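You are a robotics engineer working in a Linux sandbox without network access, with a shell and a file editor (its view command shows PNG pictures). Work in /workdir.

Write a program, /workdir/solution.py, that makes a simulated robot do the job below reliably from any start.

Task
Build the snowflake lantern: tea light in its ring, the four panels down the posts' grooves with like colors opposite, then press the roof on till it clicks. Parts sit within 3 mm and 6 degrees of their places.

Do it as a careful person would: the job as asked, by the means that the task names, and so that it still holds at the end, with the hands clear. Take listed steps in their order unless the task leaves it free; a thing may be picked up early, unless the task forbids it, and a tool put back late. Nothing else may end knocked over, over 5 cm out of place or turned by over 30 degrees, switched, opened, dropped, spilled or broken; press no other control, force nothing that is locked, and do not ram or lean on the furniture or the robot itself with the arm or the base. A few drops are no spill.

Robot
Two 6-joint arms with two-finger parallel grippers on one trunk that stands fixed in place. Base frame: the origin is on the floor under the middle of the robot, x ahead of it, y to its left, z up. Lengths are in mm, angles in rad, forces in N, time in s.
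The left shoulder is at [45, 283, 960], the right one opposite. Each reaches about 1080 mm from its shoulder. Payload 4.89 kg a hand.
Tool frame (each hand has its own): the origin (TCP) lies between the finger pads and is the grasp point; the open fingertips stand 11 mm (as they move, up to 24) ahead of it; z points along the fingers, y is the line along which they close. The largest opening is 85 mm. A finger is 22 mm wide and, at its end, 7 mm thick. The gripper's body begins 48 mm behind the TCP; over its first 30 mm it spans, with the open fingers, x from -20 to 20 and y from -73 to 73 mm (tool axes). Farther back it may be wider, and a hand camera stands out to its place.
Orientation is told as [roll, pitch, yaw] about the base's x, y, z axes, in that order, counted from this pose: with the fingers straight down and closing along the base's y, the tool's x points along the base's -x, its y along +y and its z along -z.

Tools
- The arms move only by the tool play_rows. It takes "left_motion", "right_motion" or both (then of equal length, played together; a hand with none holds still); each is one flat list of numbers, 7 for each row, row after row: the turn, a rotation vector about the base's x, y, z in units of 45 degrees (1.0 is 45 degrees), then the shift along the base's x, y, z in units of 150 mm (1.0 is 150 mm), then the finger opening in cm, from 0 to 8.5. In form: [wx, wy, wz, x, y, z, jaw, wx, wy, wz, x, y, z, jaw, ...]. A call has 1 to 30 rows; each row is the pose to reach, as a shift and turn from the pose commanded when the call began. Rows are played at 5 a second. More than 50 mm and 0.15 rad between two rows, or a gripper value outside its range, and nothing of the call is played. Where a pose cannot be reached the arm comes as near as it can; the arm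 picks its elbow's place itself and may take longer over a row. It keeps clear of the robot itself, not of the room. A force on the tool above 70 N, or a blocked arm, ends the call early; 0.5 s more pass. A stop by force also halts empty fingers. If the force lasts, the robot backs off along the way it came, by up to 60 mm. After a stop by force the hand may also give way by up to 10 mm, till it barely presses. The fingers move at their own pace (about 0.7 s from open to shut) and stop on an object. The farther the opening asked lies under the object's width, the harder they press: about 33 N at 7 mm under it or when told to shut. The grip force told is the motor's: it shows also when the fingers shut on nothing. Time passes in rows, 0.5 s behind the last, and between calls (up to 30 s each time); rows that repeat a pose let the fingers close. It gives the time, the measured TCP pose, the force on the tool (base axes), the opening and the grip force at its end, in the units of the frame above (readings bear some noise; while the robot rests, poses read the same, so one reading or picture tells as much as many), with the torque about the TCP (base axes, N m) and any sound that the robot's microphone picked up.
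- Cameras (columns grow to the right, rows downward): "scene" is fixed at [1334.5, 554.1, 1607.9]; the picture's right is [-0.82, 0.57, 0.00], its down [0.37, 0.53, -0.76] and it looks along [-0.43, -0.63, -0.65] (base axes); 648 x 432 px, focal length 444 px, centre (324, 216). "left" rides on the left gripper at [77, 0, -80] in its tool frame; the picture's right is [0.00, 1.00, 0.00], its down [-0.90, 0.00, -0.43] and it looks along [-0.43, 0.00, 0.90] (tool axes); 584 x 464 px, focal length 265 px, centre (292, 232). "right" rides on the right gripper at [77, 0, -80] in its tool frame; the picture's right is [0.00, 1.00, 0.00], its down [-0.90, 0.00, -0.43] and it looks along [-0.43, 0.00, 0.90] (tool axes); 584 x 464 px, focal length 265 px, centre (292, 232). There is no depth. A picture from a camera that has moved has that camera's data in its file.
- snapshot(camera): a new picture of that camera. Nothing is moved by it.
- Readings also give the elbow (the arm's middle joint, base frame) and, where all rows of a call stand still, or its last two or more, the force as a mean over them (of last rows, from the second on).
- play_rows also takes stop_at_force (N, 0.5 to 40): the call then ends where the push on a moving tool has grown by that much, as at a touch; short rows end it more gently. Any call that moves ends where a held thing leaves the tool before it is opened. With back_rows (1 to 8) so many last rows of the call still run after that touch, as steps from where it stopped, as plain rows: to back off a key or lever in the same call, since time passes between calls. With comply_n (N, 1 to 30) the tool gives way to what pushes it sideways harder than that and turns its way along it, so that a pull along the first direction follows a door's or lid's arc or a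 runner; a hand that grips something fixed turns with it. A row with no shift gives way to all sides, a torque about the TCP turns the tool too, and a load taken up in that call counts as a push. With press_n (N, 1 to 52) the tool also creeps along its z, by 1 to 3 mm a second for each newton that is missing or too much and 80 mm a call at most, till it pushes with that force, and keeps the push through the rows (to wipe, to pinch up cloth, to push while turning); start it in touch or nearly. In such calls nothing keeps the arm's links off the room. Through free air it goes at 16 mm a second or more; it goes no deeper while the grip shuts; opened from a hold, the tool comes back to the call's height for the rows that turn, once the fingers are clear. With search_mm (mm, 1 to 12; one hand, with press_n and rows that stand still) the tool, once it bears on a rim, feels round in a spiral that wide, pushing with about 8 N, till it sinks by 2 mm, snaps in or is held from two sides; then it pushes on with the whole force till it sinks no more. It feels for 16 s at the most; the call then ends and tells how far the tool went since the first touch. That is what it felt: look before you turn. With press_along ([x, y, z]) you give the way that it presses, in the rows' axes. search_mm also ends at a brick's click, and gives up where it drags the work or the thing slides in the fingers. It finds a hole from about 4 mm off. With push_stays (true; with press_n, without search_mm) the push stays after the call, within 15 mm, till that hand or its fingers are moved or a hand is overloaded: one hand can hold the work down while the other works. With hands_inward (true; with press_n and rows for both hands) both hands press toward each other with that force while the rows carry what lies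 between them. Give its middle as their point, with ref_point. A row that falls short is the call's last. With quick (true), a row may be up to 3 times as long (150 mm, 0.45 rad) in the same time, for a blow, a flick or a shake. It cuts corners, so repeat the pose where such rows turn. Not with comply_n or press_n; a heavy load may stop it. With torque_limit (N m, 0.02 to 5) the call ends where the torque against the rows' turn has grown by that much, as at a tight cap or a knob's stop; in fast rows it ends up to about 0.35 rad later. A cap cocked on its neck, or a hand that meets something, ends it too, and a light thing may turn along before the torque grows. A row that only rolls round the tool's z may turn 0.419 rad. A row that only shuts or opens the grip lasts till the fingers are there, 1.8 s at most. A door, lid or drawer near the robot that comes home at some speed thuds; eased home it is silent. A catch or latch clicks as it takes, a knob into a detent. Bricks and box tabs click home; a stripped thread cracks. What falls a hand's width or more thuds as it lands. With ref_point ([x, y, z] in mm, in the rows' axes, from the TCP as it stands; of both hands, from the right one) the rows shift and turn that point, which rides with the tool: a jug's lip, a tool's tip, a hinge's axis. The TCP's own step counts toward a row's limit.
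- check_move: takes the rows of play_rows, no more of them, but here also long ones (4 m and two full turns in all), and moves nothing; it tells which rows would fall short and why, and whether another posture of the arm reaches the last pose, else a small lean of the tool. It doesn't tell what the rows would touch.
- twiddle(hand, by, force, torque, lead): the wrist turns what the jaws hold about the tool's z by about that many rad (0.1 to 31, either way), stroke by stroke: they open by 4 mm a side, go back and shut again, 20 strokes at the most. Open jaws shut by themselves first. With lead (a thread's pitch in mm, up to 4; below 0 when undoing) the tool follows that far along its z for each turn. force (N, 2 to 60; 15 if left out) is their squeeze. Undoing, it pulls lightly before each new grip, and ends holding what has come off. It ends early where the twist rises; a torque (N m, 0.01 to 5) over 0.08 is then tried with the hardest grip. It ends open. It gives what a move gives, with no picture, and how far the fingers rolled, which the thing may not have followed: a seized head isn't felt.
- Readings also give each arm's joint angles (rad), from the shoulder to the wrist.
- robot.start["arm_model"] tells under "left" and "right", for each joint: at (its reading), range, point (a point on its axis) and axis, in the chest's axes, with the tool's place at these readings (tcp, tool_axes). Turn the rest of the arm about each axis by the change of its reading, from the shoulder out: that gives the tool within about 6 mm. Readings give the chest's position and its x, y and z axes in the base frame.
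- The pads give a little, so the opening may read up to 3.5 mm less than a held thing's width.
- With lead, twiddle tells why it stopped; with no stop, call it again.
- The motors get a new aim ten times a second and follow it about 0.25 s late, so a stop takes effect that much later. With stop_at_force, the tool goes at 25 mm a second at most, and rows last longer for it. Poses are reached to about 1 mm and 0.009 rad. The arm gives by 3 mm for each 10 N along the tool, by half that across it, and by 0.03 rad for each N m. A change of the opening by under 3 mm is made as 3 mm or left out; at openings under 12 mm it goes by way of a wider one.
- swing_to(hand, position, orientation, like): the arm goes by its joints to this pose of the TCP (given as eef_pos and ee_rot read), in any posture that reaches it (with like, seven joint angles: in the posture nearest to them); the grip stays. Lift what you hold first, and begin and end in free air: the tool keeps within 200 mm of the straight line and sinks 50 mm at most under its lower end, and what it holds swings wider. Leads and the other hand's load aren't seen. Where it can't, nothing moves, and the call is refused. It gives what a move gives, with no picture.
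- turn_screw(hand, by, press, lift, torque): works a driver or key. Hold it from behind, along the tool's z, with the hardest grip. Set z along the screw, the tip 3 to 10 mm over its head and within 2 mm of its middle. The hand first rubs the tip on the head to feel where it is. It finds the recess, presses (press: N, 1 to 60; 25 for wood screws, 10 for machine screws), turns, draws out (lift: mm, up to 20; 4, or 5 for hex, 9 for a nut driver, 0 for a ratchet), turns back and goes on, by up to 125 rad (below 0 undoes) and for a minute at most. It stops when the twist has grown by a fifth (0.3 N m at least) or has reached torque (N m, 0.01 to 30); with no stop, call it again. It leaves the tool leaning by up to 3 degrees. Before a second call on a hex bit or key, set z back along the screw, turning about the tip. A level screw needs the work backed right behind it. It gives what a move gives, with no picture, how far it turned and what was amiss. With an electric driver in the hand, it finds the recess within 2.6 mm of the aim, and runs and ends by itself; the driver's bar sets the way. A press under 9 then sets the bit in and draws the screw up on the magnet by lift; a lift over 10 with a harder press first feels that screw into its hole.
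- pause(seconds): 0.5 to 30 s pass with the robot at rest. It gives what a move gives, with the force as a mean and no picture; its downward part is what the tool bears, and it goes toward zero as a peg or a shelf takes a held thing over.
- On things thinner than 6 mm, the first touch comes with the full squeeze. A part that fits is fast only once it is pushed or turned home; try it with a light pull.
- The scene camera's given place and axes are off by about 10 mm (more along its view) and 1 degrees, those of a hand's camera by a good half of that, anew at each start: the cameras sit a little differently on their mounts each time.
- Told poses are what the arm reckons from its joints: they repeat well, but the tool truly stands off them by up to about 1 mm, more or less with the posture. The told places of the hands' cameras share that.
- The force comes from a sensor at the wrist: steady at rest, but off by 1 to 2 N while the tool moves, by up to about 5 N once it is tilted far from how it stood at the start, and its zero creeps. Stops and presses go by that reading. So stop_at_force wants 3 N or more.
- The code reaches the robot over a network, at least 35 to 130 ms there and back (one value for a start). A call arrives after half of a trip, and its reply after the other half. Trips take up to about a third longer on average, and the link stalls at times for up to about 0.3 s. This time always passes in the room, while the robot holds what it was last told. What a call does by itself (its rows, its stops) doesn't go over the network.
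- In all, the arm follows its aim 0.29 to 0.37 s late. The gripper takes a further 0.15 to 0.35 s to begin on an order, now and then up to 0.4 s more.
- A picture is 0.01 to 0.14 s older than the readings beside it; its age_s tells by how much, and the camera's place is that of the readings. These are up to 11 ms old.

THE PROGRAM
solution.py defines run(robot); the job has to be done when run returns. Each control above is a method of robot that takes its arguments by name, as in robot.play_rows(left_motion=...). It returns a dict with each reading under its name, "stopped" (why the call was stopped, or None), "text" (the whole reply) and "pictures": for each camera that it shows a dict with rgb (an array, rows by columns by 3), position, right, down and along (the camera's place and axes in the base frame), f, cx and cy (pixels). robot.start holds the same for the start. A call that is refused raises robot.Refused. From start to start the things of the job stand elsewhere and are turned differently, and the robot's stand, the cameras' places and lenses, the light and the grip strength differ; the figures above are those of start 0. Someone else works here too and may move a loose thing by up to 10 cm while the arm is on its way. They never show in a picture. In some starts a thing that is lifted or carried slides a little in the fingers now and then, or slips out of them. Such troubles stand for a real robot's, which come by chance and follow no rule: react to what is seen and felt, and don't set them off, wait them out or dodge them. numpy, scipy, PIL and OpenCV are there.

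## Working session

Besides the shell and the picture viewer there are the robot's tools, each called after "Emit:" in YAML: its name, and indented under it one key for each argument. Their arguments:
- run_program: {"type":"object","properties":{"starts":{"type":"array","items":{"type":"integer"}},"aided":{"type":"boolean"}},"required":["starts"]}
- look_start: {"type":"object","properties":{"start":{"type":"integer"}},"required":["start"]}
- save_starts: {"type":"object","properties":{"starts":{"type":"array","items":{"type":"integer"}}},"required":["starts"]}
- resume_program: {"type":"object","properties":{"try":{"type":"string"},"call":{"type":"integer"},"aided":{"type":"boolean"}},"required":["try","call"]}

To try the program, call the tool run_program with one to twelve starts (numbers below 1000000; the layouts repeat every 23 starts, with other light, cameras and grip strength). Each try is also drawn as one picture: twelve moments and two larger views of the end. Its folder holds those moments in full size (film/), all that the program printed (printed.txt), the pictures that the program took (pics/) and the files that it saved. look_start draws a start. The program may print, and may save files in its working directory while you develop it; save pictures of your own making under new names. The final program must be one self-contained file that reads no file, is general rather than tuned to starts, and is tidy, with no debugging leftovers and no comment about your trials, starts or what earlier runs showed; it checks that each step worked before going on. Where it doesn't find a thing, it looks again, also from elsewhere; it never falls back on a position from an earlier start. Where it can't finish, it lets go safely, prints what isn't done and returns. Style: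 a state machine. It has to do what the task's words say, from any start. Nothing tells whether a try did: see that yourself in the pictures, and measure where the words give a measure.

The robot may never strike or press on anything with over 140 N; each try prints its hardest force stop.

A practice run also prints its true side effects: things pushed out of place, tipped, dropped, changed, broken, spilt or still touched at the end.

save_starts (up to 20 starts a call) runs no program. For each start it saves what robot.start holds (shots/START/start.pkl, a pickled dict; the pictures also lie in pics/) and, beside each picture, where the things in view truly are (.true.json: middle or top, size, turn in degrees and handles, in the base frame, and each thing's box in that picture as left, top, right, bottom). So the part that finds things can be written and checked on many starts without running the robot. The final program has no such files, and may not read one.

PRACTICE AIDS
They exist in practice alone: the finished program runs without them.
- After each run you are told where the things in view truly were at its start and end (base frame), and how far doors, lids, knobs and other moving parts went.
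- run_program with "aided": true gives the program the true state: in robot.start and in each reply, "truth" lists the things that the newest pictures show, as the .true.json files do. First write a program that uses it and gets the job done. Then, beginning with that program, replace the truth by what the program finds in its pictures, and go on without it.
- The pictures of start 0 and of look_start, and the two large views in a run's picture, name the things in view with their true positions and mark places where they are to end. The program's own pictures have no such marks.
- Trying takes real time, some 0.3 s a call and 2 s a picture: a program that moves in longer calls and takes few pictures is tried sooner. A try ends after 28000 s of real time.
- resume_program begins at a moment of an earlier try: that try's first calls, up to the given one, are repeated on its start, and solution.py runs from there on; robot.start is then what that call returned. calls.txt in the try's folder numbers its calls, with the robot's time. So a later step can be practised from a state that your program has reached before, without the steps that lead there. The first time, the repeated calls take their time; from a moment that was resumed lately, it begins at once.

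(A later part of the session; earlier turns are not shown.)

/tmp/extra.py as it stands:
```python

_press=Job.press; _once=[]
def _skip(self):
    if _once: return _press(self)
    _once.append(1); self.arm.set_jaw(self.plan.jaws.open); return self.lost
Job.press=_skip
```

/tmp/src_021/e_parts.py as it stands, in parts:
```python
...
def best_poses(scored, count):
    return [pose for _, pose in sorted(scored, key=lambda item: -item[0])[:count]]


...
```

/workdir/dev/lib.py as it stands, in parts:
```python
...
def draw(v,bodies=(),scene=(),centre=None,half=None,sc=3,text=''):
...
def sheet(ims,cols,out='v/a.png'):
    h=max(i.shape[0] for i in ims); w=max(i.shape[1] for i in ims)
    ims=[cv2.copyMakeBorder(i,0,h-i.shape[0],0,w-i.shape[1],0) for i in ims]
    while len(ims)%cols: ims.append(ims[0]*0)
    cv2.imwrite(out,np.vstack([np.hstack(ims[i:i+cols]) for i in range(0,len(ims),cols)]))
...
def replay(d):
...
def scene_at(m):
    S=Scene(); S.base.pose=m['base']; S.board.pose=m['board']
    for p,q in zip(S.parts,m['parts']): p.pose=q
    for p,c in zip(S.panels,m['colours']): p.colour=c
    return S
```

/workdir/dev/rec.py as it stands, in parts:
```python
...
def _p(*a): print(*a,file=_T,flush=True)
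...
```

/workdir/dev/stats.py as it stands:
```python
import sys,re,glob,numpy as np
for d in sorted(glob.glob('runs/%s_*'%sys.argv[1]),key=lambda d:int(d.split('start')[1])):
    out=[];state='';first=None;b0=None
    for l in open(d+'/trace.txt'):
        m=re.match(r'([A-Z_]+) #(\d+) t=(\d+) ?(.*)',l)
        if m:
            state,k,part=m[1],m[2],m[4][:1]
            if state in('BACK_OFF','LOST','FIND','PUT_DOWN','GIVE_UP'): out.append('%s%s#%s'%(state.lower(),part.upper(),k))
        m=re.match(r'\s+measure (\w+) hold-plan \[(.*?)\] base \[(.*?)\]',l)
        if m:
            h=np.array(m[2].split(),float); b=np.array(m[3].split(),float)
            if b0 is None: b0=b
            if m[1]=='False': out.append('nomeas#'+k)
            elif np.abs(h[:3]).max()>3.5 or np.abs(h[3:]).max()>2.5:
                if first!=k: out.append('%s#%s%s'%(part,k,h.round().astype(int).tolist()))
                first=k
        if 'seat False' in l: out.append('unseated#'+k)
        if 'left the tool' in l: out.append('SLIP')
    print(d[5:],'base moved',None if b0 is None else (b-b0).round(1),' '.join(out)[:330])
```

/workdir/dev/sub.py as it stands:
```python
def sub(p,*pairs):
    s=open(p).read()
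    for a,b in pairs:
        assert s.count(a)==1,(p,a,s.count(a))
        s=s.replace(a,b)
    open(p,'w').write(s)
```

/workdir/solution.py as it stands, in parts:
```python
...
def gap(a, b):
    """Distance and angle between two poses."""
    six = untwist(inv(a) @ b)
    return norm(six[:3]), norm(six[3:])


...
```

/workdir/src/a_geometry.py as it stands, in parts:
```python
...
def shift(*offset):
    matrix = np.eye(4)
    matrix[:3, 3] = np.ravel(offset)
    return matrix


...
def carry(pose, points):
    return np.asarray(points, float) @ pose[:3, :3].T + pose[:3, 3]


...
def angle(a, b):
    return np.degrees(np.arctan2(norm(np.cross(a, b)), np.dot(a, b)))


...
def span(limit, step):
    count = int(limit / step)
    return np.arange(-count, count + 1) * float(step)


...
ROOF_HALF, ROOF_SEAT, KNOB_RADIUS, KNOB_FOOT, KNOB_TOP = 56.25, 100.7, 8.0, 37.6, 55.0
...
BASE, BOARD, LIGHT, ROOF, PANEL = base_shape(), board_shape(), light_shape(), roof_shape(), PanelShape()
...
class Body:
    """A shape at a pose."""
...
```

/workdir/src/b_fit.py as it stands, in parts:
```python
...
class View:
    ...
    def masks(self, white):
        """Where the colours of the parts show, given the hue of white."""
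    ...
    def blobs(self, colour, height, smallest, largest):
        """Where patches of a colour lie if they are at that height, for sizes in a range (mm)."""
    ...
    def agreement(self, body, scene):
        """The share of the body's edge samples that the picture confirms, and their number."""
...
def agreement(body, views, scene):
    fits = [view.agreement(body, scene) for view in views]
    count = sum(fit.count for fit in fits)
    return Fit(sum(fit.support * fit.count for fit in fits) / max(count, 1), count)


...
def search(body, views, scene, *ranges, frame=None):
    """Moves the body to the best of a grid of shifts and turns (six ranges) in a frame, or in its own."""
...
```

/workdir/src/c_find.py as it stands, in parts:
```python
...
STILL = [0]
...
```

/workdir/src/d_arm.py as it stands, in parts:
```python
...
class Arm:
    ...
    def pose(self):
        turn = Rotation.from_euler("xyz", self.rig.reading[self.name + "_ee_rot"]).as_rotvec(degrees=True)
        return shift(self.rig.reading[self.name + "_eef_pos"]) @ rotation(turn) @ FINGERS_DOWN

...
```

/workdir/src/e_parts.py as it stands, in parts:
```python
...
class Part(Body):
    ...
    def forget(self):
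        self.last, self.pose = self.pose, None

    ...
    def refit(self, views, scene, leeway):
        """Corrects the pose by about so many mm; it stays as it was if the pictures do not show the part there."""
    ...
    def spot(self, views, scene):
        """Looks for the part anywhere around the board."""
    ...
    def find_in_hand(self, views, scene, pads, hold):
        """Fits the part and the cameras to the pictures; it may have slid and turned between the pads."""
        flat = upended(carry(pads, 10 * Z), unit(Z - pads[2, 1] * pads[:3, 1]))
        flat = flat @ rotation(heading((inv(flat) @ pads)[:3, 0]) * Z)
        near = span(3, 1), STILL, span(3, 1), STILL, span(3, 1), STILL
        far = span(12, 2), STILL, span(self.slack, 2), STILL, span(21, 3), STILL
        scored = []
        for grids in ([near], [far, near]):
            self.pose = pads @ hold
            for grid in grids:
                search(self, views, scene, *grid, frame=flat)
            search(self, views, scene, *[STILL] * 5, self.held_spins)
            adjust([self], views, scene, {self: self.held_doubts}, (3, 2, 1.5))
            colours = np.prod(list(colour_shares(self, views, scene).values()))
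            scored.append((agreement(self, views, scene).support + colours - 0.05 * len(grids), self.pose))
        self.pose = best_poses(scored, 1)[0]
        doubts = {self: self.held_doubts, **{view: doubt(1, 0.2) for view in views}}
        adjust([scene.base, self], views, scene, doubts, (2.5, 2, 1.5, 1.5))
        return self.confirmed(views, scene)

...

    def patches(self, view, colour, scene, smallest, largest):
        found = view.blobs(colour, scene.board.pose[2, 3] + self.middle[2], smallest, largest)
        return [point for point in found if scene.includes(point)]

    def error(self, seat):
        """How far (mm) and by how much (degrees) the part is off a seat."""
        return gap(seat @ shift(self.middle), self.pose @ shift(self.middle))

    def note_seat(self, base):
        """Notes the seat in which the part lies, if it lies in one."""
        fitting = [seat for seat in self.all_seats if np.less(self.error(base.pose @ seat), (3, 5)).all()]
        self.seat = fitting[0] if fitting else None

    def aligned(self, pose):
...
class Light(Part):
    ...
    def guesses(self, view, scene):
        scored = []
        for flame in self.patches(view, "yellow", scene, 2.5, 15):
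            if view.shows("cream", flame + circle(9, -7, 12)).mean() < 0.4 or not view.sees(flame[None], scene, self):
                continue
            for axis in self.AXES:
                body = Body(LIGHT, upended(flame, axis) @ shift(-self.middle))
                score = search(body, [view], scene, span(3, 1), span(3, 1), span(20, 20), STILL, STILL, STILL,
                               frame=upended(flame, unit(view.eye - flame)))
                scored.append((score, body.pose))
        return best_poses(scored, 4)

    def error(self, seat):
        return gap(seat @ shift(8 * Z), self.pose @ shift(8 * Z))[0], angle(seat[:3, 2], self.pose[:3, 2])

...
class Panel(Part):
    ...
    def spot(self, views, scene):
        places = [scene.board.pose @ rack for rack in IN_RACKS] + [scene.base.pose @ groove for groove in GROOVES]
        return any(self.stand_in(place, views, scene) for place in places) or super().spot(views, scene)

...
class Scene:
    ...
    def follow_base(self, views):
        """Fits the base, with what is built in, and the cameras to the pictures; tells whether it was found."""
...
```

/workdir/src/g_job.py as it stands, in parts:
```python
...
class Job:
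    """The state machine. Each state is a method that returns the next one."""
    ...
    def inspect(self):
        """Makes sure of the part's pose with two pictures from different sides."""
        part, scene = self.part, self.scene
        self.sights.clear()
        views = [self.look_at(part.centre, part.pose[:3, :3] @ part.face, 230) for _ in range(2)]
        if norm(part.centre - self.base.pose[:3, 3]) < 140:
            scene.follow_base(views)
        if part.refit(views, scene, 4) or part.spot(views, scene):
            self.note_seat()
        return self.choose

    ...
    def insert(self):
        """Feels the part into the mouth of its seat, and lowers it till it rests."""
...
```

```bash
cd /workdir && python3 - <<'E'
import sys; sys.path.insert(0,'dev')
from sub import sub
sub('src/e_parts.py',
('''    def patches(self, view, colour, scene, smallest, largest):
        found = view.blobs(colour, scene.board.pose[2, 3] + self.middle[2], smallest, largest)
''','''    def patches(self, view, scene, height, sizes):
        """Where the yellow patches of these sizes lie, if the part stands so high over the board."""
        found = view.blobs("yellow", scene.board.pose[2, 3] + height + self.middle[2], *sizes)
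'''),
('self.patches(view, "yellow", scene, 2.5, 15)','self.patches(view, scene, 0, (2.5, 15))'),
('''        scored = []
        for patch in self.patches(view, "yellow", scene, 40, 170):
            body = Body(ROOF, shift(patch - self.middle))
            score = search(body, [view], scene, span(33, 3), span(33, 3), STILL, STILL, STILL, span(45, 3))
            scored.append((score, body.pose))
        return best_poses(scored, 2)
''','''        """It lies on the lantern, or beside it."""
        scored = []
        for height in (ROOF_SEAT, 0):
            for patch in self.patches(view, scene, height, (40, 170)):
                body = Body(ROOF, shift(patch - self.middle))
                score = search(body, [view], scene, span(33, 3), span(33, 3), STILL, STILL, STILL, span(45, 3))
                if (norm((body.pose - scene.base.pose)[:2, 3]) < 80) == (height > 0):
                    scored.append((score, body.pose))
        return best_poses(scored, 2)
'''))
E
cat > dev/t_roof.py <<'E'
import sys; sys.path.insert(0,'dev')
from lib import *
d='runs/030_start178'
log,marks,views=replay(d)
m=[m for m in marks if m[1]=='lost'][-1][2]
for v in views: v.colours=v.masks(m['whites'][v.cam])
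S=scene_at(m); p=S.roof; ims=[]
for v in [v for v in views if 32<v.i<110]:
    t=time.process_time(); ok=p.spot([v],S)
    print(v.i,ok,'%.1fs'%(time.process_time()-t),ok and (carry(inv(S.base.pose),p.pose[:3,3]),round(angle(Z,p.pose[:3,2])),'%.2f/%d'%agreement(p,[v],S)))
    if not ok: p.pose=S.base.pose@p.all_seats[0]
    if not ok or p.error(S.base.pose@p.all_seats[0])[0]>5: ims.append(draw(v,[p],S,S.base.pose[:3,3]+100*Z,150,1,'%d %s'%(v.i,ok)))
sheet(ims[:18],6)
E
python3 dev/t_roof.py; cat dev/t_survey.py | head -30
```

```text
33 True 0.4s (array([  0.31,  -0.18, 101.25]), 0, '0.85/136')
35 True 0.4s (array([  0.08,   0.33, 100.79]), 1, '0.83/136')
37 False 0.4s False
40 True 0.3s (array([  0.36,   3.38, 104.37]), 1, '0.72/133')
42 True 0.3s (array([ -0.48,   0.18, 101.54]), 0, '0.85/134')
45 True 0.3s (array([ -0.17,  -0.06, 101.03]), 0, '0.79/134')
47 False 0.3s False
49 True 0.3s (array([-81.65,  -2.9 ,   0.03]), 1, '0.75/61')
52 True 0.3s (array([ -0.15,   0.44, 101.61]), 0, '0.79/112')
55 True 0.3s (array([ -0.49,  -1.18, 102.36]), 0, '0.79/103')
57 True 0.4s (array([  0.23,  -0.08, 101.05]), 0, '0.82/136')
59 True 0.4s (array([  0.33,   0.1 , 100.85]), 1, '0.86/136')
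61 False 0.4s False
64 True 0.3s (array([ -0.76,   1.07, 101.68]), 1, '0.72/133')
66 True 0.3s (array([ -0.39,   0.5 , 101.54]), 0, '0.85/134')
69 True 0.3s (array([ -0.4,  -0.1, 100.9]), 0, '0.83/134')
71 False 0.3s False
73 True 0.3s (array([  0.14,   0.13, 101.93]), 1, '0.82/74')
76 True 0.3s (array([ -0.31,   0.23, 101.84]), 0, '0.80/121')
79 True 0.3s (array([ -0.92,  -1.54, 102.85]), 0, '0.88/106')
81 True 0.4s (array([  0.2 ,  -0.05, 101.22]), 0, '0.80/136')
83 True 0.4s (array([  0.1 ,   0.39, 101.07]), 1, '0.84/136')
85 False 0.4s False
88 True 0.3s (array([  0.33,   3.06, 104.22]), 1, '0.77/133')
91 True 0.3s (array([  1.31,  -0.13, 102.31]), 2, '0.58/114')
93 True 0.3s (array([ -0.06,   0.86, 101.2 ]), 0, '0.96/89')
95 True 0.4s (array([  0.24,  -0.17, 101.3 ]), 0, '0.84/136')
97 True 0.4s (array([ -0.04,   0.26, 100.99]), 1, '0.85/136')
99 False 0.4s False
102 True 0.3s (array([  0.4 ,   3.39, 104.2 ]), 1, '0.75/133')
105 True 0.3s (array([ -0.03,   0.14, 101.28]), 0, '0.83/119')
107 True 0.3s (array([ -0.33,  -1.92, 102.52]), 1, '0.75/121')
109 True 0.4s (array([  0.08,  -0.3 , 101.09]), 0, '0.83/136')
import sys; sys.path.insert(0,'dev')
from lib import *
res=[]
for d in sorted(sum([glob.glob('runs/'+p) for p in sys.argv[1:]],[])):
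    log=load(d); marks=pickle.load(open(d+'/marks.pkl','rb')); k,_,m=[m for m in marks if m[1]=='take_stock'][0]
    vs=[v for v in views_of(log[:k])]; out=d[5:]
    for cam in('left','right'):
        v=[v for v in vs if v.cam==cam][0]; t=time.time(); out+=' | '+cam
        for g in spot_lantern(v): out+=' %s %s'%(np.round(gap(g,m['base'])),Sighting(None,v,g,True).good)
    log,marks,views=replay(d); S=scene_at(m); vs=[v for v in views if v.i<k]
    out+=' '+' '.join('/'.join('%.2f'%s[0] for s in colour_shares(p,vs,S).values()) for p in S.parts if p.pose is not None)
    print(out)
```

View /workdir/v/a.png

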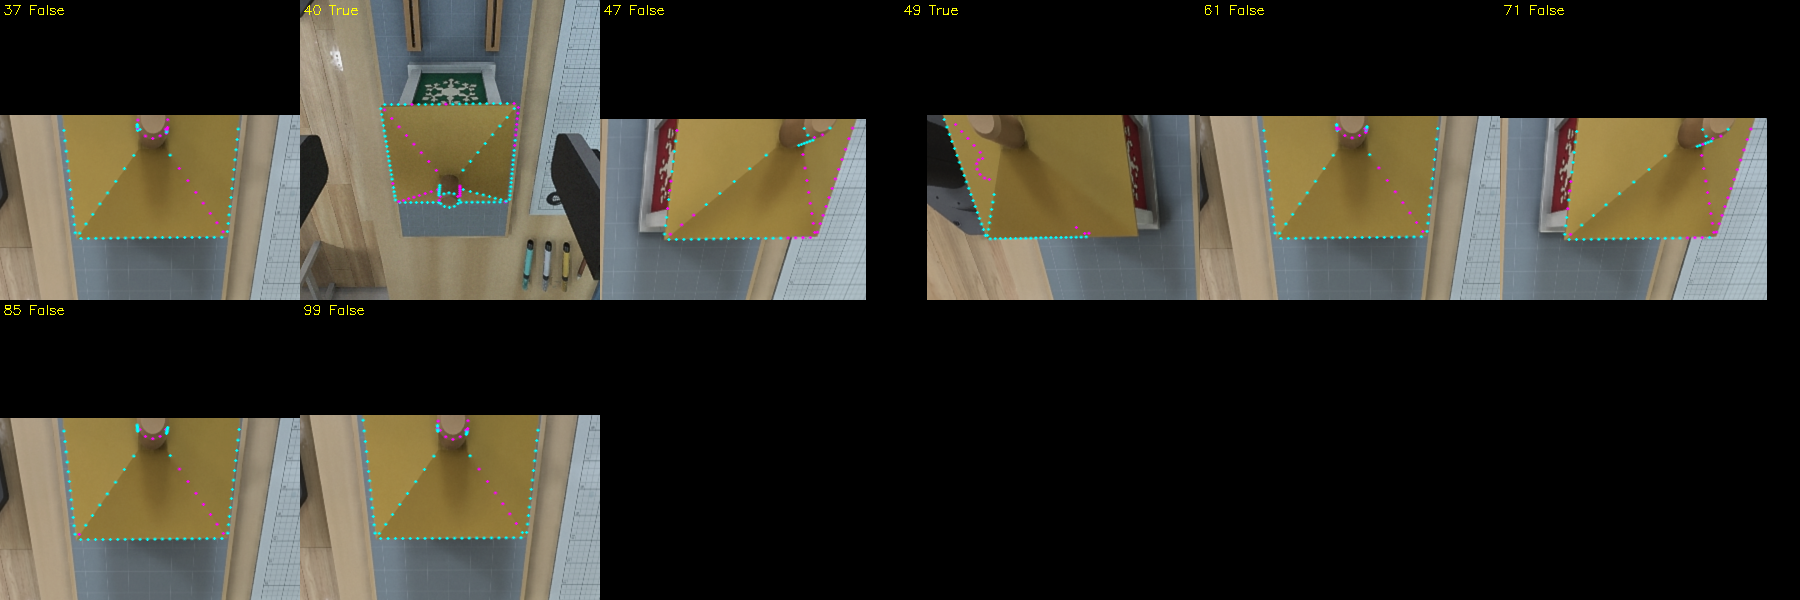

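```bash
cd /workdir && cat > dev/t_stock.py <<'E'
import sys; sys.path.insert(0,'dev')
from lib import *
out=[]
for d in sorted(sum([glob.glob('runs/'+p) for p in sys.argv[1:]],[])):
    log,marks,views=replay(d); k,_,m=[m for m in marks if m[1]=='take_stock'][0]
    S=scene_at(m); vs=[v for v in views if v.i<k]; s=d[-3:]
    for p in (S.roof,S.light):
        old=p.pose; ok=p.spot(vs,S)
        s+=' %s'%('miss' if not ok else 'new' if old is None else '%.1f'%gap(old,p.pose)[0])
    out.append(s)
print(' | '.join(out))
E
python3 dev/t_stock.py '029_*' '021_*' '027_*'; python3 dev/resume.py 029_start178 146 /tmp/extra.py && python3 -m py_compile solution.py
```

```text
143 0.7 0.3 | 144 0.2 0.2 | 145 0.1 0.2 | 146 0.1 0.6 | 147 0.4 0.3 | 148 0.2 0.2 | 149 0.3 0.1 | 150 0.3 0.3 | 151 3.0 0.2 | 152 0.6 0.2 | 153 0.9 0.2 | 154 0.2 0.4 | 163 0.3 0.4 | 164 1.0 0.3 | 165 0.5 0.1 | 166 0.5 0.2 | 167 0.4 0.1 | 168 1.0 0.4 | 169 0.1 0.6 | 170 3.9 1.0 | 171 0.3 0.4 | 172 0.2 0.8 | 173 0.5 0.4 | 174 0.5 1.2 | 175 0.6 0.8 | 176 0.4 0.5 | 177 0.7 0.4 | 178 0.3 0.1 | 179 0.4 0.3 | 180 0.2 0.1 | 181 0.2 0.5 | 182 0.4 0.2
state after 146 release
```

Emit:
resume_program:
  try: "029_start178"
  call: 146

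```text
start 178: the program ran to its end; ended at 392 s after 56 calls; force stops 0; side effects: none; picture: runs/031_start178/film.png
truly, at the start (base frame, mm): battery tea light middle [800.0, -253.0, 826.0], turned 81.0 degrees; red lantern panel middle [694.0, 72.0, 856.0], turned -90.0 degrees; green lantern panel middle [782.0, 72.0, 856.0], turned -90.0 degrees; red lantern panel middle [782.0, -36.0, 856.0], turned -90.0 degrees; green lantern panel middle [694.0, -36.0, 856.0], turned -90.0 degrees; lantern roof middle [679.0, -328.0, 837.0], turned 37.0 degrees; lantern base middle [738.0, -150.0, 862.0], turned -90.0 degrees; lantern project board middle [738.0, -150.0, 812.0], turned -90.0 degrees
truly, at the end (base frame, mm): red lantern panel middle [779.0, -150.0, 868.0], turned 90.0 degrees; green lantern panel middle [738.0, -191.0, 868.0], turned 0.0 degrees; red lantern panel middle [697.0, -151.0, 868.0], turned -90.0 degrees; green lantern panel middle [738.0, -109.0, 868.0], turned 0.0 degrees; lantern roof middle [738.0, -150.0, 938.0], turned 0.0 degrees; lantern base middle [738.0, -150.0, 862.0], turned -90.0 degrees
The lantern is built.
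t=392 calls=57 {'find': 1, 'approach': 2, 'lost': 1}
```

```bash
cd /workdir && grep -v -E "conf|base " runs/031_start178/trace.txt | cut -c1-150 | tail -n +12
```

```text
     [call 19] stopped in row 14 (right hand): the force on the tool changed by as much as was asked; the | None
   lower -0.7 True h=0.5 [-0.2 -0.3  1.7]
LOST #21 t=327 roof
CHOOSE #25 t=338 roof
FIND #25 t=338 roof
   ('roof', (array([ 738., -151.,  930.]), 0)) 
INSPECT #27 t=341 roof
   ('roof', (array([ 738., -151.,  930.]), 1)) 
CHOOSE #31 t=349 roof
APPROACH #31 t=349 roof
   plan right c0.0 lean0 z63 final [0. 0.] ('roof', (array([ 738., -151.,  930.]), 0))
GRASP #33 t=352 roof
   width 15.6 force [-0.1  0.4  0.5]
TRANSPORT #37 t=358 roof
WATCH #40 t=361 roof
   eye [  0.2 238.1 183.5] w 15.6
ALIGN #41 t=366 roof
   steer True #47 off 0.35 [ 0.1 -0.2 10.6 -0.1 -0.1 -0.1]
INSERT #49 t=372 roof
     [call 49] stopped in row 14 (right hand): the force on the tool changed by as much as was asked; the | None
   lower -0.7 True h=0.9 [0.2 0.1 1. ]
PRESS #50 t=376 roof
     [call 50] None | snap
RELEASE #51 t=379 roof
   seat True [ 0.3  0.2  0.1  0.  -0.  -0. ]
CHOOSE #57 t=392 roof
FINISH #57 t=392 roof
```

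```bash
cd /workdir && cat > /tmp/extra.py <<'E'

_release=Job.release; _once=set()
def _doubt(self):
    r=_release(self)
    if self.part not in _once and self.part.pose is not None:
        _once.add(self.part); self.part.seat=None; self.part.forget(); _p('DOUBT')
    return r
Job.release=_doubt
E
grep -n "^TAKE_STOCK" runs/029_start174/trace.txt runs/029_start172/trace.txt
```

```text
runs/029_start174/trace.txt:4:TAKE_STOCK #19 t=46 
runs/029_start172/trace.txt:4:TAKE_STOCK #19 t=47 
```

```bash
cd /workdir && python3 dev/resume.py 029_start174 18 /tmp/extra.py && python3 -m py_compile solution.py
```

```text
state after 18 take_stock
```

Emit:
resume_program:
  try: "029_start174"
  call: 18

```text
start 174: the program ran to its end; ended at 546 s after 251 calls; force stops 0; side effects: none; picture: runs/032_start174/film.png
truly, at the start (base frame, mm): battery tea light middle [913.0, -275.0, 826.0], turned 21.0 degrees; red lantern panel middle [794.0, 122.0, 856.0], turned -90.0 degrees; green lantern panel middle [882.0, 122.0, 856.0], turned -90.0 degrees; red lantern panel middle [882.0, 14.0, 856.0], turned -90.0 degrees; green lantern panel middle [794.0, 14.0, 856.0], turned -90.0 degrees; lantern roof middle [805.0, -387.0, 837.0], turned -88.0 degrees; lantern base middle [838.0, -100.0, 862.0], turned -90.0 degrees; lantern project board middle [838.0, -100.0, 812.0], turned -90.0 degrees
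truly, at the end (base frame, mm): green lantern panel middle [837.0, -57.0, 868.0], turned 5.0 degrees; red lantern panel middle [881.0, -94.0, 868.0], turned -85.0 degrees; green lantern panel middle [843.0, -138.0, 868.0], turned 5.0 degrees; lantern roof middle [840.0, -98.0, 938.0], turned -86.0 degrees
The lantern is built.
t=546 calls=252 {'find': 7, 'approach': 8}
```

```bash
cd /workdir && grep -A14 DOUBT runs/032_start174/trace.txt | grep -v -E "conf|base |CHOOSE" | cut -c1-150
```

```text
DOUBT
FIND #31 t=98 tea light
   ('tea light', (array([ 837., -101.,  837.]), 4)) 
INSPECT #33 t=102 tea light
   ('tea light', (array([838., -99., 845.]), 1)) seated
APPROACH #39 t=120 red panel
   plan right c3.0 lean25 z74 final [41. -0.] ('red panel', (array([882.,  14., 857.]), 2))
GRASP #41 t=124 red panel
   width 2.0 force [-0.2 -0.2  0.6]
--
DOUBT
FIND #65 t=170 red panel
   ('red panel', (array([ 879., -100.,  869.]), 1)) 
INSPECT #67 t=175 red panel
--
DOUBT
FIND #96 t=238 green panel
   ('green panel', (array([ 838., -142.,  869.]), 1)) 
INSPECT #98 t=242 green panel
   ('green panel', (array([ 838., -141.,  869.]), 0)) seated
--
DOUBT
FIND #129 t=311 green panel
   ('green panel', (array([838., -60., 869.]), 1)) 
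INSPECT #131 t=316 green panel
   ('green panel', (array([836., -59., 869.]), 1)) seated
APPROACH #136 t=327 red panel
--
DOUBT
FIND #161 t=380 red panel
   ('red panel', (array([ 796., -100.,  869.]), 1)) 
INSPECT #163 t=384 red panel
   ('red panel', (array([ 804., -100.,  864.]), 6)) 
--
DOUBT
FIND #245 t=528 roof
   ('roof', (array([839., -96., 933.]), 1)) 
INSPECT #247 t=533 roof
   ('roof', (array([839., -97., 931.]), 0)) seated
FINISH #251 t=541 roof
```

```bash
cd /workdir && awk '/FIND #161/{f=1} f' runs/032_start174/trace.txt | cut -c1-170 | head -75; cat > dev/t_seat.py <<'E'
import sys; sys.path.insert(0,'dev')
from lib import *
d='runs/032_start174'
log,marks,views=replay(d)
m=[m for m in marks if m[1]=='inspect' and m[0]>163][0][2]
S=scene_at(m); p=S.parts[m['part']]; ims=[]
for v in [v for v in views if 161<v.i<172]:
    ims.append(draw(v,[p,S.base],S,p.centre,110,2,'%d'%v.i))
sheet(ims,4)
E
python3 dev/t_seat.py
```

```text
FIND #161 t=380 red panel
      conf red panel False 0.38/64 {'pale': 1.0, 'panel': 0.0}
      conf red panel False 0.45/65 {'pale': 1.0, 'panel': 0.0}
      conf red panel False 0.20/64 {'pale': 1.0, 'panel': 0.0}
      conf red panel False 0.43/68 {'pale': 1.0, 'panel': 0.0}
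      conf red panel False 0.00/0 {}
      conf red panel True 0.89/44 {'pale': 1.0, 'panel': 1.0}
   ('red panel', (array([ 796., -100.,  869.]), 1)) 
INSPECT #163 t=384 red panel
      base True 0.89/355
      conf red panel True 1.00/23 0.77/26 {'pale': 0.8, 'panel': 0.89}
   ('red panel', (array([ 804., -100.,  864.]), 6)) 
CHOOSE #168 t=395 red panel
APPROACH #168 t=395 red panel
      conf red panel False 0.12/24 {}
   plan right c0.5 lean0 z74 final [-41.   0.] ('red panel', None)
CHOOSE #170 t=399 red panel
FIND #170 t=399 red panel
      conf red panel False 0.61/66 {'pale': 1.0, 'panel': 0.0}
      conf red panel False 0.55/64 {'pale': 1.0, 'panel': 0.0}
      conf red panel False 0.46/35 {'pale': 1.0, 'panel': 0.0}
      conf red panel False 0.61/36 {'pale': 1.0, 'panel': 0.0}
      conf red panel False 0.00/0 {}
      conf red panel True 1.00/41 {'pale': 1.0, 'panel': 1.0}
   ('red panel', (array([ 797., -101.,  869.]), 1)) 
INSPECT #173 t=407 red panel
      base True 0.90/371
      conf red panel True 0.62/32 0.79/33 {'pale': 0.85, 'panel': 0.94}
   ('red panel', (array([ 800., -102.,  867.]), 3)) 
CHOOSE #178 t=418 red panel
APPROACH #178 t=418 red panel
      conf red panel True 0.73/22 {}
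   plan right c0.4 lean0 z74 final [-41.   0.] ('red panel', (array([ 798., -102.,  868.]), 3))
GRASP #180 t=424 red panel
   width 2.0 force [ 0.9 -0.8  0.8]
TRANSPORT #184 t=431 red panel
WATCH #187 t=438 red panel
   eye [-317.9   74.8  197.8] w 2.0
ALIGN #188 t=442 red panel
      base True 0.60/516
      conf red panel True 1.00/31 0.98/82 {'pale': 1.0, 'panel': 1.0}
   measure True hold-plan [-3.4 -0.7  1.3 -0.2  3.1  0.2] base [ 838.1 -100.1    2.7]
   steer True #194 off 0.31 [-0.3 -0.1 98.9 -0.   0.5 -0.1]
      base True 0.66/461
      conf red panel True 0.97/32 0.96/81 {'pale': 1.0, 'panel': 1.0}
   measure True hold-plan [-2.2 -0.   1.8 -0.1  3.2 -0.2] base [ 838.9 -100.1    4.4]
   steer True #204 off 0.50 [-0.1 -0.4 99.  -0.  -0.   0.3]
      base True 0.84/474
      conf red panel True 1.00/32 0.97/80 {'pale': 1.0, 'panel': 1.0}
   measure True hold-plan [-0.2  0.3  1.8  0.   3.   0.1] base [839.2 -98.1   4.5]
INSERT #206 t=456 red panel
   lower 88.0 False h=87.9 [0.8 0.2 0.6]
   lower 5.0 False h=5.1 [0.9 0.1 1. ]
     [call 208] stopped in row 12 (right hand): the force on the tool changed by as much as was asked; the | None
   lower -5.0 True h=0.0 [ 1.  -0.2  1.6]
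RELEASE #209 t=468 red panel
      base True 0.84/445
      conf red panel True 0.95/44 0.96/24 {'pale': 1.0, 'panel': 1.0}
   seat True [ 0.  -0.4  0.3 -0.2 -0.1  0.3]
CHOOSE #215 t=479 red panel
APPROACH #215 t=479 roof
      conf roof True 0.88/113 {'yellow': 1.0}
   plan right c0.0 lean0 z63 final [0. 0.] ('roof', (array([ 805., -385.,  830.]), 10))
GRASP #217 t=483 roof
   width 15.6 force [0.9 0.1 1.1]
TRANSPORT #221 t=489 roof
WATCH #224 t=495 roof
   eye [ 18.8 237.4 182.7] w 15.6
ALIGN #225 t=499 roof
      base True 0.94/167
      conf roof True 0.86/88 0.94/90 {'yellow': 0.95}
   measure True hold-plan [ 0.8 -0.6  0.4 -0.2  0.3 -0.3] base [840.2 -97.7   4.6]
   steer True #235 off 0.36 [-0.2  0.1 10.8 -0.1 -0.  -0.2]
      base True 0.96/138
      conf roof True 0.88/88 0.91/89 {'yellow': 0.95}
```

View /workdir/v/a.png

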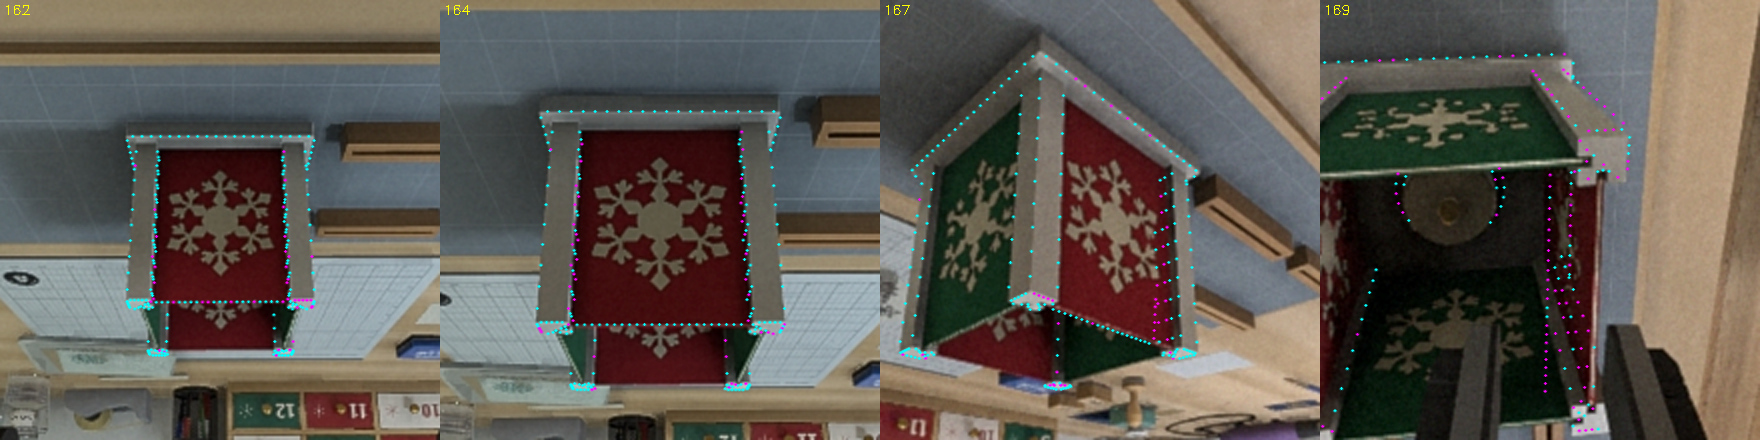

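```bash
cd /workdir && python3 - <<'E'
import sys; sys.path.insert(0,'dev')
from sub import sub
sub('src/e_parts.py',
('''    def note_seat(self, base):
        """Notes the seat in which the part lies, if it lies in one."""
        fitting = [seat for seat in self.all_seats if np.less(self.error(base.pose @ seat), (3, 5)).all()]
        self.seat = fitting[0] if fitting else None
''','''    def seat_in(self, base):
        """The seat in which the part lies, or None."""
        return next((seat for seat in self.all_seats if np.less(self.error(base.pose @ seat), (3, 5)).all()), None)

    def note_seat(self, base):
        self.seat = self.seat_in(base)
'''))
sub('src/g_job.py',
('''        if norm(part.centre - self.base.pose[:3, 3]) < 140:
            scene.follow_base(views)
        if part.refit(views, scene, 4) or part.spot(views, scene):
''','''        leeway = 4 if part.seat_in(self.base) is None else 1
        if norm(part.centre - self.base.pose[:3, 3]) < 140:
            scene.follow_base(views)
        if part.refit(views, scene, leeway) or part.spot(views, scene):
'''))
E
python3 dev/resume.py 029_start174 18 /tmp/extra.py && python3 -m py_compile solution.py
```

```text
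state after 18 take_stock
```

Emit:
resume_program:
  try: "029_start174"
  call: 18

```text
start 174: the program ran to its end; ended at 462 s after 209 calls; force stops 0; side effects: none; picture: runs/033_start174/film.png
truly, at the start (base frame, mm): battery tea light middle [913.0, -275.0, 826.0], turned 21.0 degrees; red lantern panel middle [794.0, 122.0, 856.0], turned -90.0 degrees; green lantern panel middle [882.0, 122.0, 856.0], turned -90.0 degrees; red lantern panel middle [882.0, 14.0, 856.0], turned -90.0 degrees; green lantern panel middle [794.0, 14.0, 856.0], turned -90.0 degrees; lantern roof middle [805.0, -387.0, 837.0], turned -88.0 degrees; lantern base middle [838.0, -100.0, 862.0], turned -90.0 degrees; lantern project board middle [838.0, -100.0, 812.0], turned -90.0 degrees
truly, at the end (base frame, mm): green lantern panel middle [838.0, -59.0, 868.0], turned 0.0 degrees; red lantern panel middle [879.0, -100.0, 868.0], turned -90.0 degrees; green lantern panel middle [838.0, -141.0, 868.0], turned 0.0 degrees; lantern roof middle [838.0, -100.0, 938.0], turned -90.0 degrees
The lantern is built.
t=462 calls=210 {'find': 6, 'approach': 6}
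```

```bash
cd /workdir && grep -A2 -E "^INSPECT" runs/033_start174/trace.txt | grep conf; grep -E "^   \(" runs/033_start174/trace.txt; python3 dev/resume.py 029_start172 18 /tmp/extra.py && python3 -m py_compile solution.py
```

```text
      conf tea light True 0.81/89 0.78/77 {'yellow': 1.0, 'cream': 0.96}
      conf red panel True 1.00/44 1.00/43 {'pale': 1.0, 'panel': 1.0}
      conf green panel True 1.00/46 1.00/46 {'pale': 1.0, 'panel': 1.0}
      conf green panel True 0.93/45 0.96/45 {'pale': 1.0, 'panel': 0.99}
      conf red panel True 0.83/46 0.92/51 {'pale': 1.0, 'panel': 1.0}
      conf roof True 0.84/135 0.83/134 {'yellow': 0.98}
   ('tea light', (array([ 837., -101.,  837.]), 4)) 
   ('tea light', (array([838., -99., 845.]), 1)) seated
   ('red panel', (array([ 879., -100.,  869.]), 0)) 
   ('red panel', (array([ 878., -100.,  870.]), 0)) seated
   ('green panel', (array([ 839., -141.,  870.]), 0)) 
   ('green panel', (array([ 840., -141.,  870.]), 0)) seated
   ('green panel', (array([837., -60., 869.]), 0)) 
   ('green panel', (array([837., -59., 869.]), 1)) seated
   ('red panel', (array([ 796., -103.,  869.]), 1)) 
   ('red panel', (array([ 798., -102.,  869.]), 1)) seated
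   ('roof', (array([ 838., -100.,  930.]), 0)) 
   ('roof', (array([ 837., -100.,  932.]), 0)) seated
state after 18 take_stock
```

Emit:
resume_program:
  try: "029_start172"
  call: 18

```text
start 172: the program ran to its end; ended at 461 s after 211 calls; force stops 0; side effects: none; picture: runs/034_start172/film.png
truly, at the start (base frame, mm): battery tea light middle [926.0, 109.0, 826.0], turned 70.0 degrees; red lantern panel middle [794.0, 272.0, 856.0], turned -90.0 degrees; green lantern panel middle [882.0, 272.0, 856.0], turned -90.0 degrees; red lantern panel middle [882.0, 164.0, 856.0], turned -90.0 degrees; green lantern panel middle [794.0, 164.0, 856.0], turned -90.0 degrees; lantern roof middle [866.0, -100.0, 837.0], turned 93.0 degrees
truly, at the end (base frame, mm): green lantern panel middle [838.0, 8.0, 868.0], turned 0.0 degrees; red lantern panel middle [797.0, 50.0, 868.0], turned 90.0 degrees; green lantern panel middle [838.0, 91.0, 868.0], turned 0.0 degrees; lantern roof middle [838.0, 50.0, 938.0], turned 90.0 degrees
The lantern is built.
t=461 calls=212 {'find': 6, 'approach': 6}
```

```bash
cd /workdir && grep -E "^   \(" runs/034_start172/trace.txt; python3 dev/stats.py 034
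```

```text
   ('tea light', (array([843.,  52., 835.]), 6)) 
   ('tea light', (array([837.,  49., 846.]), 0)) seated
   ('red panel', (array([878.,  50., 870.]), 1)) 
   ('red panel', (array([878.,  50., 871.]), 1)) seated
   ('green panel', (array([838.,  10., 870.]), 0)) 
   ('green panel', (array([838.,   9., 871.]), 0)) seated
   ('green panel', (array([838.,  90., 870.]), 1)) 
   ('green panel', (array([838.,  92., 871.]), 0)) seated
   ('red panel', (array([796.,  49., 871.]), 1)) 
   ('red panel', (array([797.,  49., 871.]), 1)) seated
   ('roof', (array([838.,  50., 932.]), 0)) 
   ('roof', (array([838.,  51., 933.]), 0)) seated
034_start172 base moved [ 0.   0.1 -0.2] findT#31 findR#63 findG#98 g#117[-2, 0, -24, 0, 1, 0] findG#134 findR#167 findR#203
```

```bash
cd /workdir && cat src/*.py > solution.py && python3 -m py_compile solution.py && cp solution.py /tmp/final_035.py && wc -l solution.py && awk 'length>120{print "long", FNR}' solution.py; grep -n -E "open\(|pickle|truth|_p\(|TODO|debug|trial|start [0-9]|import " solution.py; grep -n "#" solution.py | grep -v -- "# ---"; sed -n '/^class Job/,/^    # ---/p' solution.py
```

```text
1730 solution.py
8:import itertools
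9:from collections import Counter, defaultdict, namedtuple
10:from functools import cached_property, lru_cache
12:import cv2
13:import numpy as np
14:from numpy.linalg import inv, norm
15:from scipy.ndimage import binary_dilation, binary_erosion, binary_fill_holes, label
16:from scipy.optimize import least_squares
17:from scipy.spatial import ConvexHull
18:from scipy.spatial.distance import cdist
19:from scipy.spatial.transform import Rotation
178:# The lantern's frame has its origin under the middle of its base, on the board.
315:DAYLIGHT = np.array([-0.05, -0.02])  # the hue of white, till the camera's own is known
551:IN_RACKS = [shift(rack + 2 * X) @ rotation(-2 * Y) @ rotation(90 * Z) for rack in RACKS]  # the slots lean a little
773:Jaws = namedtuple("Jaws", "width open shut")  # what the fingers hold, and the openings before and while they do
792:    face = Z  # the line along which it shows best
798:        self.last = None  # the pose that it had before its place became unknown
1302:ROLLS = [-0.8, 0, 0.8]  # both fingertips have to reach the ground beside a flat panel
1314:        self.hold = None  # the part's pose in the tool's frame, while it is held
1315:        self.origin = None  # where it was taken from
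1316:        self.sights = defaultdict(list)  # for each place, the sides from which it was searched
1317:        self.lookouts = []  # from where the held part was watched
class Job:
    """The state machine. Each state is a method that returns the next one."""

    def __init__(self, robot):
        self.rig, self.scene = Rig(robot), Scene()
        self.arms, self.base = self.rig.arms, self.scene.base
        self.planner = Planner(self.arms, self.scene)
        self.sightings = []
        self.part = self.plan = self.next_plan = None
        self.hold = None  # the part's pose in the tool's frame, while it is held
        self.origin = None  # where it was taken from
        self.sights = defaultdict(list)  # for each place, the sides from which it was searched
        self.lookouts = []  # from where the held part was watched
        self.tries, self.misses, self.pick_ups = Counter(), 0, 0

    def run(self):
        state = self.survey
        while state:
            try:
                state = state()
            except self.rig.robot.Refused as refusal:
                print("A move was refused:", refusal)
                state = None if state == self.give_up else self.give_up
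        missing = ", ".join(part.name for part in self.scene.parts if part.seat is None)
        print("Not built in: " + missing if missing else "The lantern is built.")

    # ------------------------------------------------------------ what the states share
```

Emit:
run_program:
  starts: [183,184,185,186,187,188,189,190,191,192,193,194]

```text
start 183: the program ran to its end; ended at 417 s after 211 calls; force stops 0; side effects: none; picture: runs/035_start183/film.png
truly, at the start (base frame, mm): battery tea light middle [943.0, 186.0, 824.0], turned 158.0 degrees; red lantern panel middle [794.0, 272.0, 856.0], turned -90.0 degrees; green lantern panel middle [882.0, 272.0, 856.0], turned -90.0 degrees; red lantern panel middle [882.0, 164.0, 856.0], turned -90.0 degrees; green lantern panel middle [794.0, 164.0, 856.0], turned -90.0 degrees; lantern roof middle [869.0, -99.0, 837.0], turned 93.0 degrees; lantern base middle [838.0, 50.0, 862.0], turned -90.0 degrees; lantern project board middle [838.0, 50.0, 812.0], turned -90.0 degrees
truly, at the end (base frame, mm): green lantern panel middle [837.0, 9.0, 868.0], turned 0.0 degrees; red lantern panel middle [797.0, 50.0, 868.0], turned -90.0 degrees; green lantern panel middle [837.0, 91.0, 868.0], turned 0.0 degrees; lantern roof middle [837.0, 50.0, 938.0], turned 90.0 degrees
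The lantern is built.

start 184: the program ran to its end; ended at 363 s after 186 calls; force stops 0; side effects: none; picture: runs/035_start184/film.png
truly, at the start (base frame, mm): battery tea light middle [728.0, -29.0, 822.0], turned 88.0 degrees; red lantern panel middle [794.0, 222.0, 856.0], turned -90.0 degrees; green lantern panel middle [882.0, 222.0, 856.0], turned -90.0 degrees; red lantern panel middle [882.0, 114.0, 856.0], turned -90.0 degrees; green lantern panel middle [794.0, 114.0, 856.0], turned -90.0 degrees; lantern roof middle [938.0, -254.0, 836.0], turned -39.0 degrees
truly, at the end (base frame, mm): red lantern panel middle [879.0, 0.0, 868.0], turned -90.0 degrees; green lantern panel middle [838.0, 41.0, 868.0], turned 0.0 degrees; red lantern panel middle [797.0, 0.0, 868.0], turned 90.0 degrees; green lantern panel middle [838.0, -41.0, 868.0], turned 180.0 degrees; lantern roof middle [838.0, 0.0, 938.0], turned 0.0 degrees
The lantern is built.

start 185: the program ran to its end; ended at 338 s after 176 calls; force stops 0; side effects: none; picture: runs/035_start185/film.png
truly, at the start (base frame, mm): battery tea light middle [726.0, -185.0, 822.0], turned -132.0 degrees; red lantern panel middle [794.0, 172.0, 856.0], turned -90.0 degrees; green lantern panel middle [882.0, 172.0, 856.0], turned -90.0 degrees; red lantern panel middle [882.0, 64.0, 856.0], turned -90.0 degrees; green lantern panel middle [794.0, 64.0, 856.0], turned -90.0 degrees; lantern roof middle [878.0, -308.0, 837.0], turned -6.0 degrees
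truly, at the end (base frame, mm): red lantern panel middle [879.0, -50.0, 868.0], turned -90.0 degrees; green lantern panel middle [838.0, -9.0, 868.0], turned 0.0 degrees; red lantern panel middle [797.0, -50.0, 868.0], turned -90.0 degrees; green lantern panel middle [839.0, -91.0, 868.0], turned 0.0 degrees; lantern roof middle [838.0, -50.0, 938.0], turned 0.0 degrees
The lantern is built.

start 186: the program ran to its end; ended at 356 s after 177 calls; force stops 0; side effects: none; picture: runs/035_start186/film.png
truly, at the start (base frame, mm): battery tea light middle [724.0, 10.0, 822.0], turned -49.0 degrees; red lantern panel middle [794.0, 172.0, 856.0], turned -90.0 degrees; green lantern panel middle [882.0, 172.0, 856.0], turned -90.0 degrees; red lantern panel middle [882.0, 64.0, 856.0], turned -90.0 degrees; green lantern panel middle [794.0, 64.0, 856.0], turned -90.0 degrees; lantern roof middle [885.0, -291.0, 837.0], turned 81.0 degrees; lantern base middle [838.0, -50.0, 862.0], turned -90.0 degrees; lantern project board middle [838.0, -50.0, 812.0], turned -90.0 degrees; teal sparkle pen middle [977.0, -415.0, 806.0], turned 92.0 degrees
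truly, at the end (base frame, mm): red lantern panel middle [879.0, -50.0, 868.0], turned -90.0 degrees; green lantern panel middle [838.0, -9.0, 868.0], turned 0.0 degrees; red lantern panel middle [797.0, -50.0, 868.0], turned -90.0 degrees; lantern roof middle [838.0, -50.0, 938.0], turned 90.0 degrees
The lantern is built.

start 187: the program ran to its end; ended at 383 s after 198 calls; force stops 0; side effects: none; picture: runs/035_start187/film.png
truly, at the start (base frame, mm): battery tea light middle [892.0, -139.0, 824.0], turned 74.0 degrees; red lantern panel middle [744.0, 172.0, 856.0], turned -90.0 degrees; green lantern panel middle [832.0, 172.0, 856.0], turned -90.0 degrees; red lantern panel middle [832.0, 64.0, 856.0], turned -90.0 degrees; green lantern panel middle [744.0, 64.0, 856.0], turned -90.0 degrees; lantern roof middle [843.0, -265.0, 837.0], turned -81.0 degrees; lantern base middle [788.0, -50.0, 862.0], turned -90.0 degrees; lantern project board middle [788.0, -50.0, 812.0], turned -90.0 degrees; large acrylic block middle [955.0, 225.0, 806.0], turned -82.0 degrees; white background card middle [970.0, 350.0, 800.0], turned -94.0 degrees
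truly, at the end (base frame, mm): red lantern panel middle [829.0, -50.0, 868.0], turned -90.0 degrees; green lantern panel middle [789.0, -9.0, 868.0], turned 0.0 degrees; red lantern panel middle [747.0, -50.0, 868.0], turned 90.0 degrees; green lantern panel middle [788.0, -91.0, 868.0], turned 0.0 degrees; lantern roof middle [788.0, -50.0, 938.0], turned -90.0 degrees
The lantern is built.

start 188: the program ran to its end; ended at 356 s after 190 calls; force stops 0; side effects: none; picture: runs/035_start188/film.png
truly, at the start (base frame, mm): battery tea light middle [930.0, -194.0, 826.0], turned -50.0 degrees; red lantern panel middle [794.0, 72.0, 856.0], turned -90.0 degrees; green lantern panel middle [882.0, 72.0, 856.0], turned -90.0 degrees; red lantern panel middle [882.0, -36.0, 856.0], turned -90.0 degrees; green lantern panel middle [794.0, -36.0, 856.0], turned -90.0 degrees; lantern roof middle [802.0, -386.0, 837.0], turned -132.0 degrees
truly, at the end (base frame, mm): red lantern panel middle [797.0, -150.0, 868.0], turned 90.0 degrees; green lantern panel middle [838.0, -109.0, 868.0], turned 0.0 degrees; lantern roof middle [838.0, -150.0, 938.0], turned -90.0 degrees
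The lantern is built.

start 189: the program ran to its end; ended at 340 s after 181 calls; force stops 0; side effects: none; picture: runs/035_start189/film.png
truly, at the start (base frame, mm): battery tea light middle [727.0, -14.0, 822.0], turned 158.0 degrees; red lantern panel middle [794.0, 222.0, 856.0], turned -90.0 degrees; green lantern panel middle [882.0, 222.0, 856.0], turned -90.0 degrees; red lantern panel middle [882.0, 114.0, 856.0], turned -90.0 degrees; green lantern panel middle [794.0, 114.0, 856.0], turned -90.0 degrees; lantern roof middle [881.0, -269.0, 837.0], turned 24.0 degrees; lantern base middle [838.0, 0.0, 862.0], turned -90.0 degrees; lantern project board middle [838.0, 0.0, 812.0], turned -90.0 degrees
truly, at the end (base frame, mm): green lantern panel middle [838.0, 41.0, 868.0], turned 0.0 degrees; red lantern panel middle [797.0, 0.0, 868.0], turned -90.0 degrees; lantern roof middle [838.0, 0.0, 938.0], turned 90.0 degrees
The lantern is built.

start 190: the program ran to its end; ended at 355 s after 183 calls; force stops 0; side effects: none; picture: runs/035_start190/film.png
truly, at the start (base frame, mm): battery tea light middle [702.0, -113.0, 826.0], turned -110.0 degrees; red lantern panel middle [744.0, 222.0, 856.0], turned -90.0 degrees; green lantern panel middle [832.0, 222.0, 856.0], turned -90.0 degrees; red lantern panel middle [832.0, 114.0, 856.0], turned -90.0 degrees; green lantern panel middle [744.0, 114.0, 856.0], turned -90.0 degrees; lantern roof middle [766.0, -273.0, 837.0], turned 69.0 degrees; lantern base middle [788.0, 0.0, 862.0], turned -90.0 degrees; lantern project board middle [788.0, 0.0, 812.0], turned -90.0 degrees
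truly, at the end (base frame, mm): red lantern panel middle [829.0, 0.0, 868.0], turned 90.0 degrees; green lantern panel middle [788.0, 41.0, 868.0], turned 0.0 degrees; red lantern panel middle [747.0, -1.0, 868.0], turned -90.0 degrees; green lantern panel middle [788.0, -41.0, 868.0], turned 0.0 degrees; lantern roof middle [788.0, 0.0, 938.0], turned 90.0 degrees
The lantern is built.

start 191: the program ran to its end; ended at 358 s after 190 calls; force stops 0; side effects: none; picture: runs/035_start191/film.png
truly, at the start (base frame, mm): battery tea light middle [726.0, -168.0, 822.0], turned 151.0 degrees; red lantern panel middle [794.0, 222.0, 856.0], turned -90.0 degrees; green lantern panel middle [882.0, 222.0, 856.0], turned -90.0 degrees; red lantern panel middle [882.0, 114.0, 856.0], turned -90.0 degrees; green lantern panel middle [794.0, 114.0, 856.0], turned -90.0 degrees; lantern roof middle [928.0, -179.0, 837.0], turned 70.0 degrees
truly, at the end (base frame, mm): green lantern panel middle [838.0, 40.0, 868.0], turned 0.0 degrees; red lantern panel middle [796.0, -1.0, 868.0], turned -90.0 degrees; green lantern panel middle [837.0, -42.0, 868.0], turned 179.0 degrees; lantern roof middle [838.0, -1.0, 938.0], turned 90.0 degrees
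The lantern is built.

start 192: the program ran to its end; ended at 354 s after 185 calls; force stops 0; side effects: none; picture: runs/035_start192/film.png
truly, at the start (base frame, mm): battery tea light middle [750.0, -209.0, 826.0], turned 58.0 degrees; red lantern panel middle [794.0, 172.0, 856.0], turned -90.0 degrees; green lantern panel middle [882.0, 172.0, 856.0], turned -90.0 degrees; red lantern panel middle [882.0, 64.0, 856.0], turned -90.0 degrees; green lantern panel middle [794.0, 64.0, 856.0], turned -90.0 degrees; lantern roof middle [874.0, -198.0, 837.0], turned 14.0 degrees
truly, at the end (base frame, mm): green lantern panel middle [838.0, -9.0, 868.0], turned 0.0 degrees; red lantern panel middle [797.0, -49.0, 868.0], turned -90.0 degrees; green lantern panel middle [838.0, -91.0, 868.0], turned 0.0 degrees; lantern roof middle [838.0, -50.0, 938.0], turned 0.0 degrees
The lantern is built.

start 193: the program ran to its end; ended at 369 s after 186 calls; force stops 0; side effects: none; picture: runs/035_start193/film.png
truly, at the start (base frame, mm): battery tea light middle [732.0, -21.0, 823.0], turned -21.0 degrees; red lantern panel middle [794.0, 72.0, 856.0], turned -90.0 degrees; green lantern panel middle [882.0, 72.0, 856.0], turned -90.0 degrees; red lantern panel middle [882.0, -36.0, 856.0], turned -90.0 degrees; green lantern panel middle [794.0, -36.0, 856.0], turned -90.0 degrees; lantern roof middle [866.0, -440.0, 836.0], turned -14.0 degrees; lantern base middle [838.0, -150.0, 862.0], turned -90.0 degrees; lantern project board middle [838.0, -150.0, 812.0], turned -90.0 degrees
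truly, at the end (base frame, mm): green lantern panel middle [838.0, -109.0, 868.0], turned 0.0 degrees; red lantern panel middle [879.0, -151.0, 868.0], turned -90.0 degrees; lantern roof middle [838.0, -150.0, 938.0], turned 0.0 degrees
The lantern is built.

start 194: the program ran to its end; ended at 341 s after 176 calls; force stops 0; side effects: none; picture: runs/035_start194/film.png
truly, at the start (base frame, mm): battery tea light middle [680.0, 47.0, 823.0], turned 176.0 degrees; red lantern panel middle [744.0, 172.0, 856.0], turned -90.0 degrees; green lantern panel middle [832.0, 172.0, 856.0], turned -90.0 degrees; red lantern panel middle [832.0, 64.0, 856.0], turned -90.0 degrees; green lantern panel middle [744.0, 64.0, 856.0], turned -90.0 degrees; lantern roof middle [733.0, -267.0, 837.0], turned -102.0 degrees; lantern base middle [788.0, -50.0, 862.0], turned -90.0 degrees; lantern project board middle [788.0, -50.0, 812.0], turned -90.0 degrees
truly, at the end (base frame, mm): green lantern panel middle [788.0, -9.0, 868.0], turned 0.0 degrees; red lantern panel middle [747.0, -50.0, 868.0], turned -90.0 degrees; green lantern panel middle [787.0, -91.0, 868.0], turned 0.0 degrees; lantern roof middle [788.0, -50.0, 938.0], turned -90.0 degrees
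The lantern is built.
```

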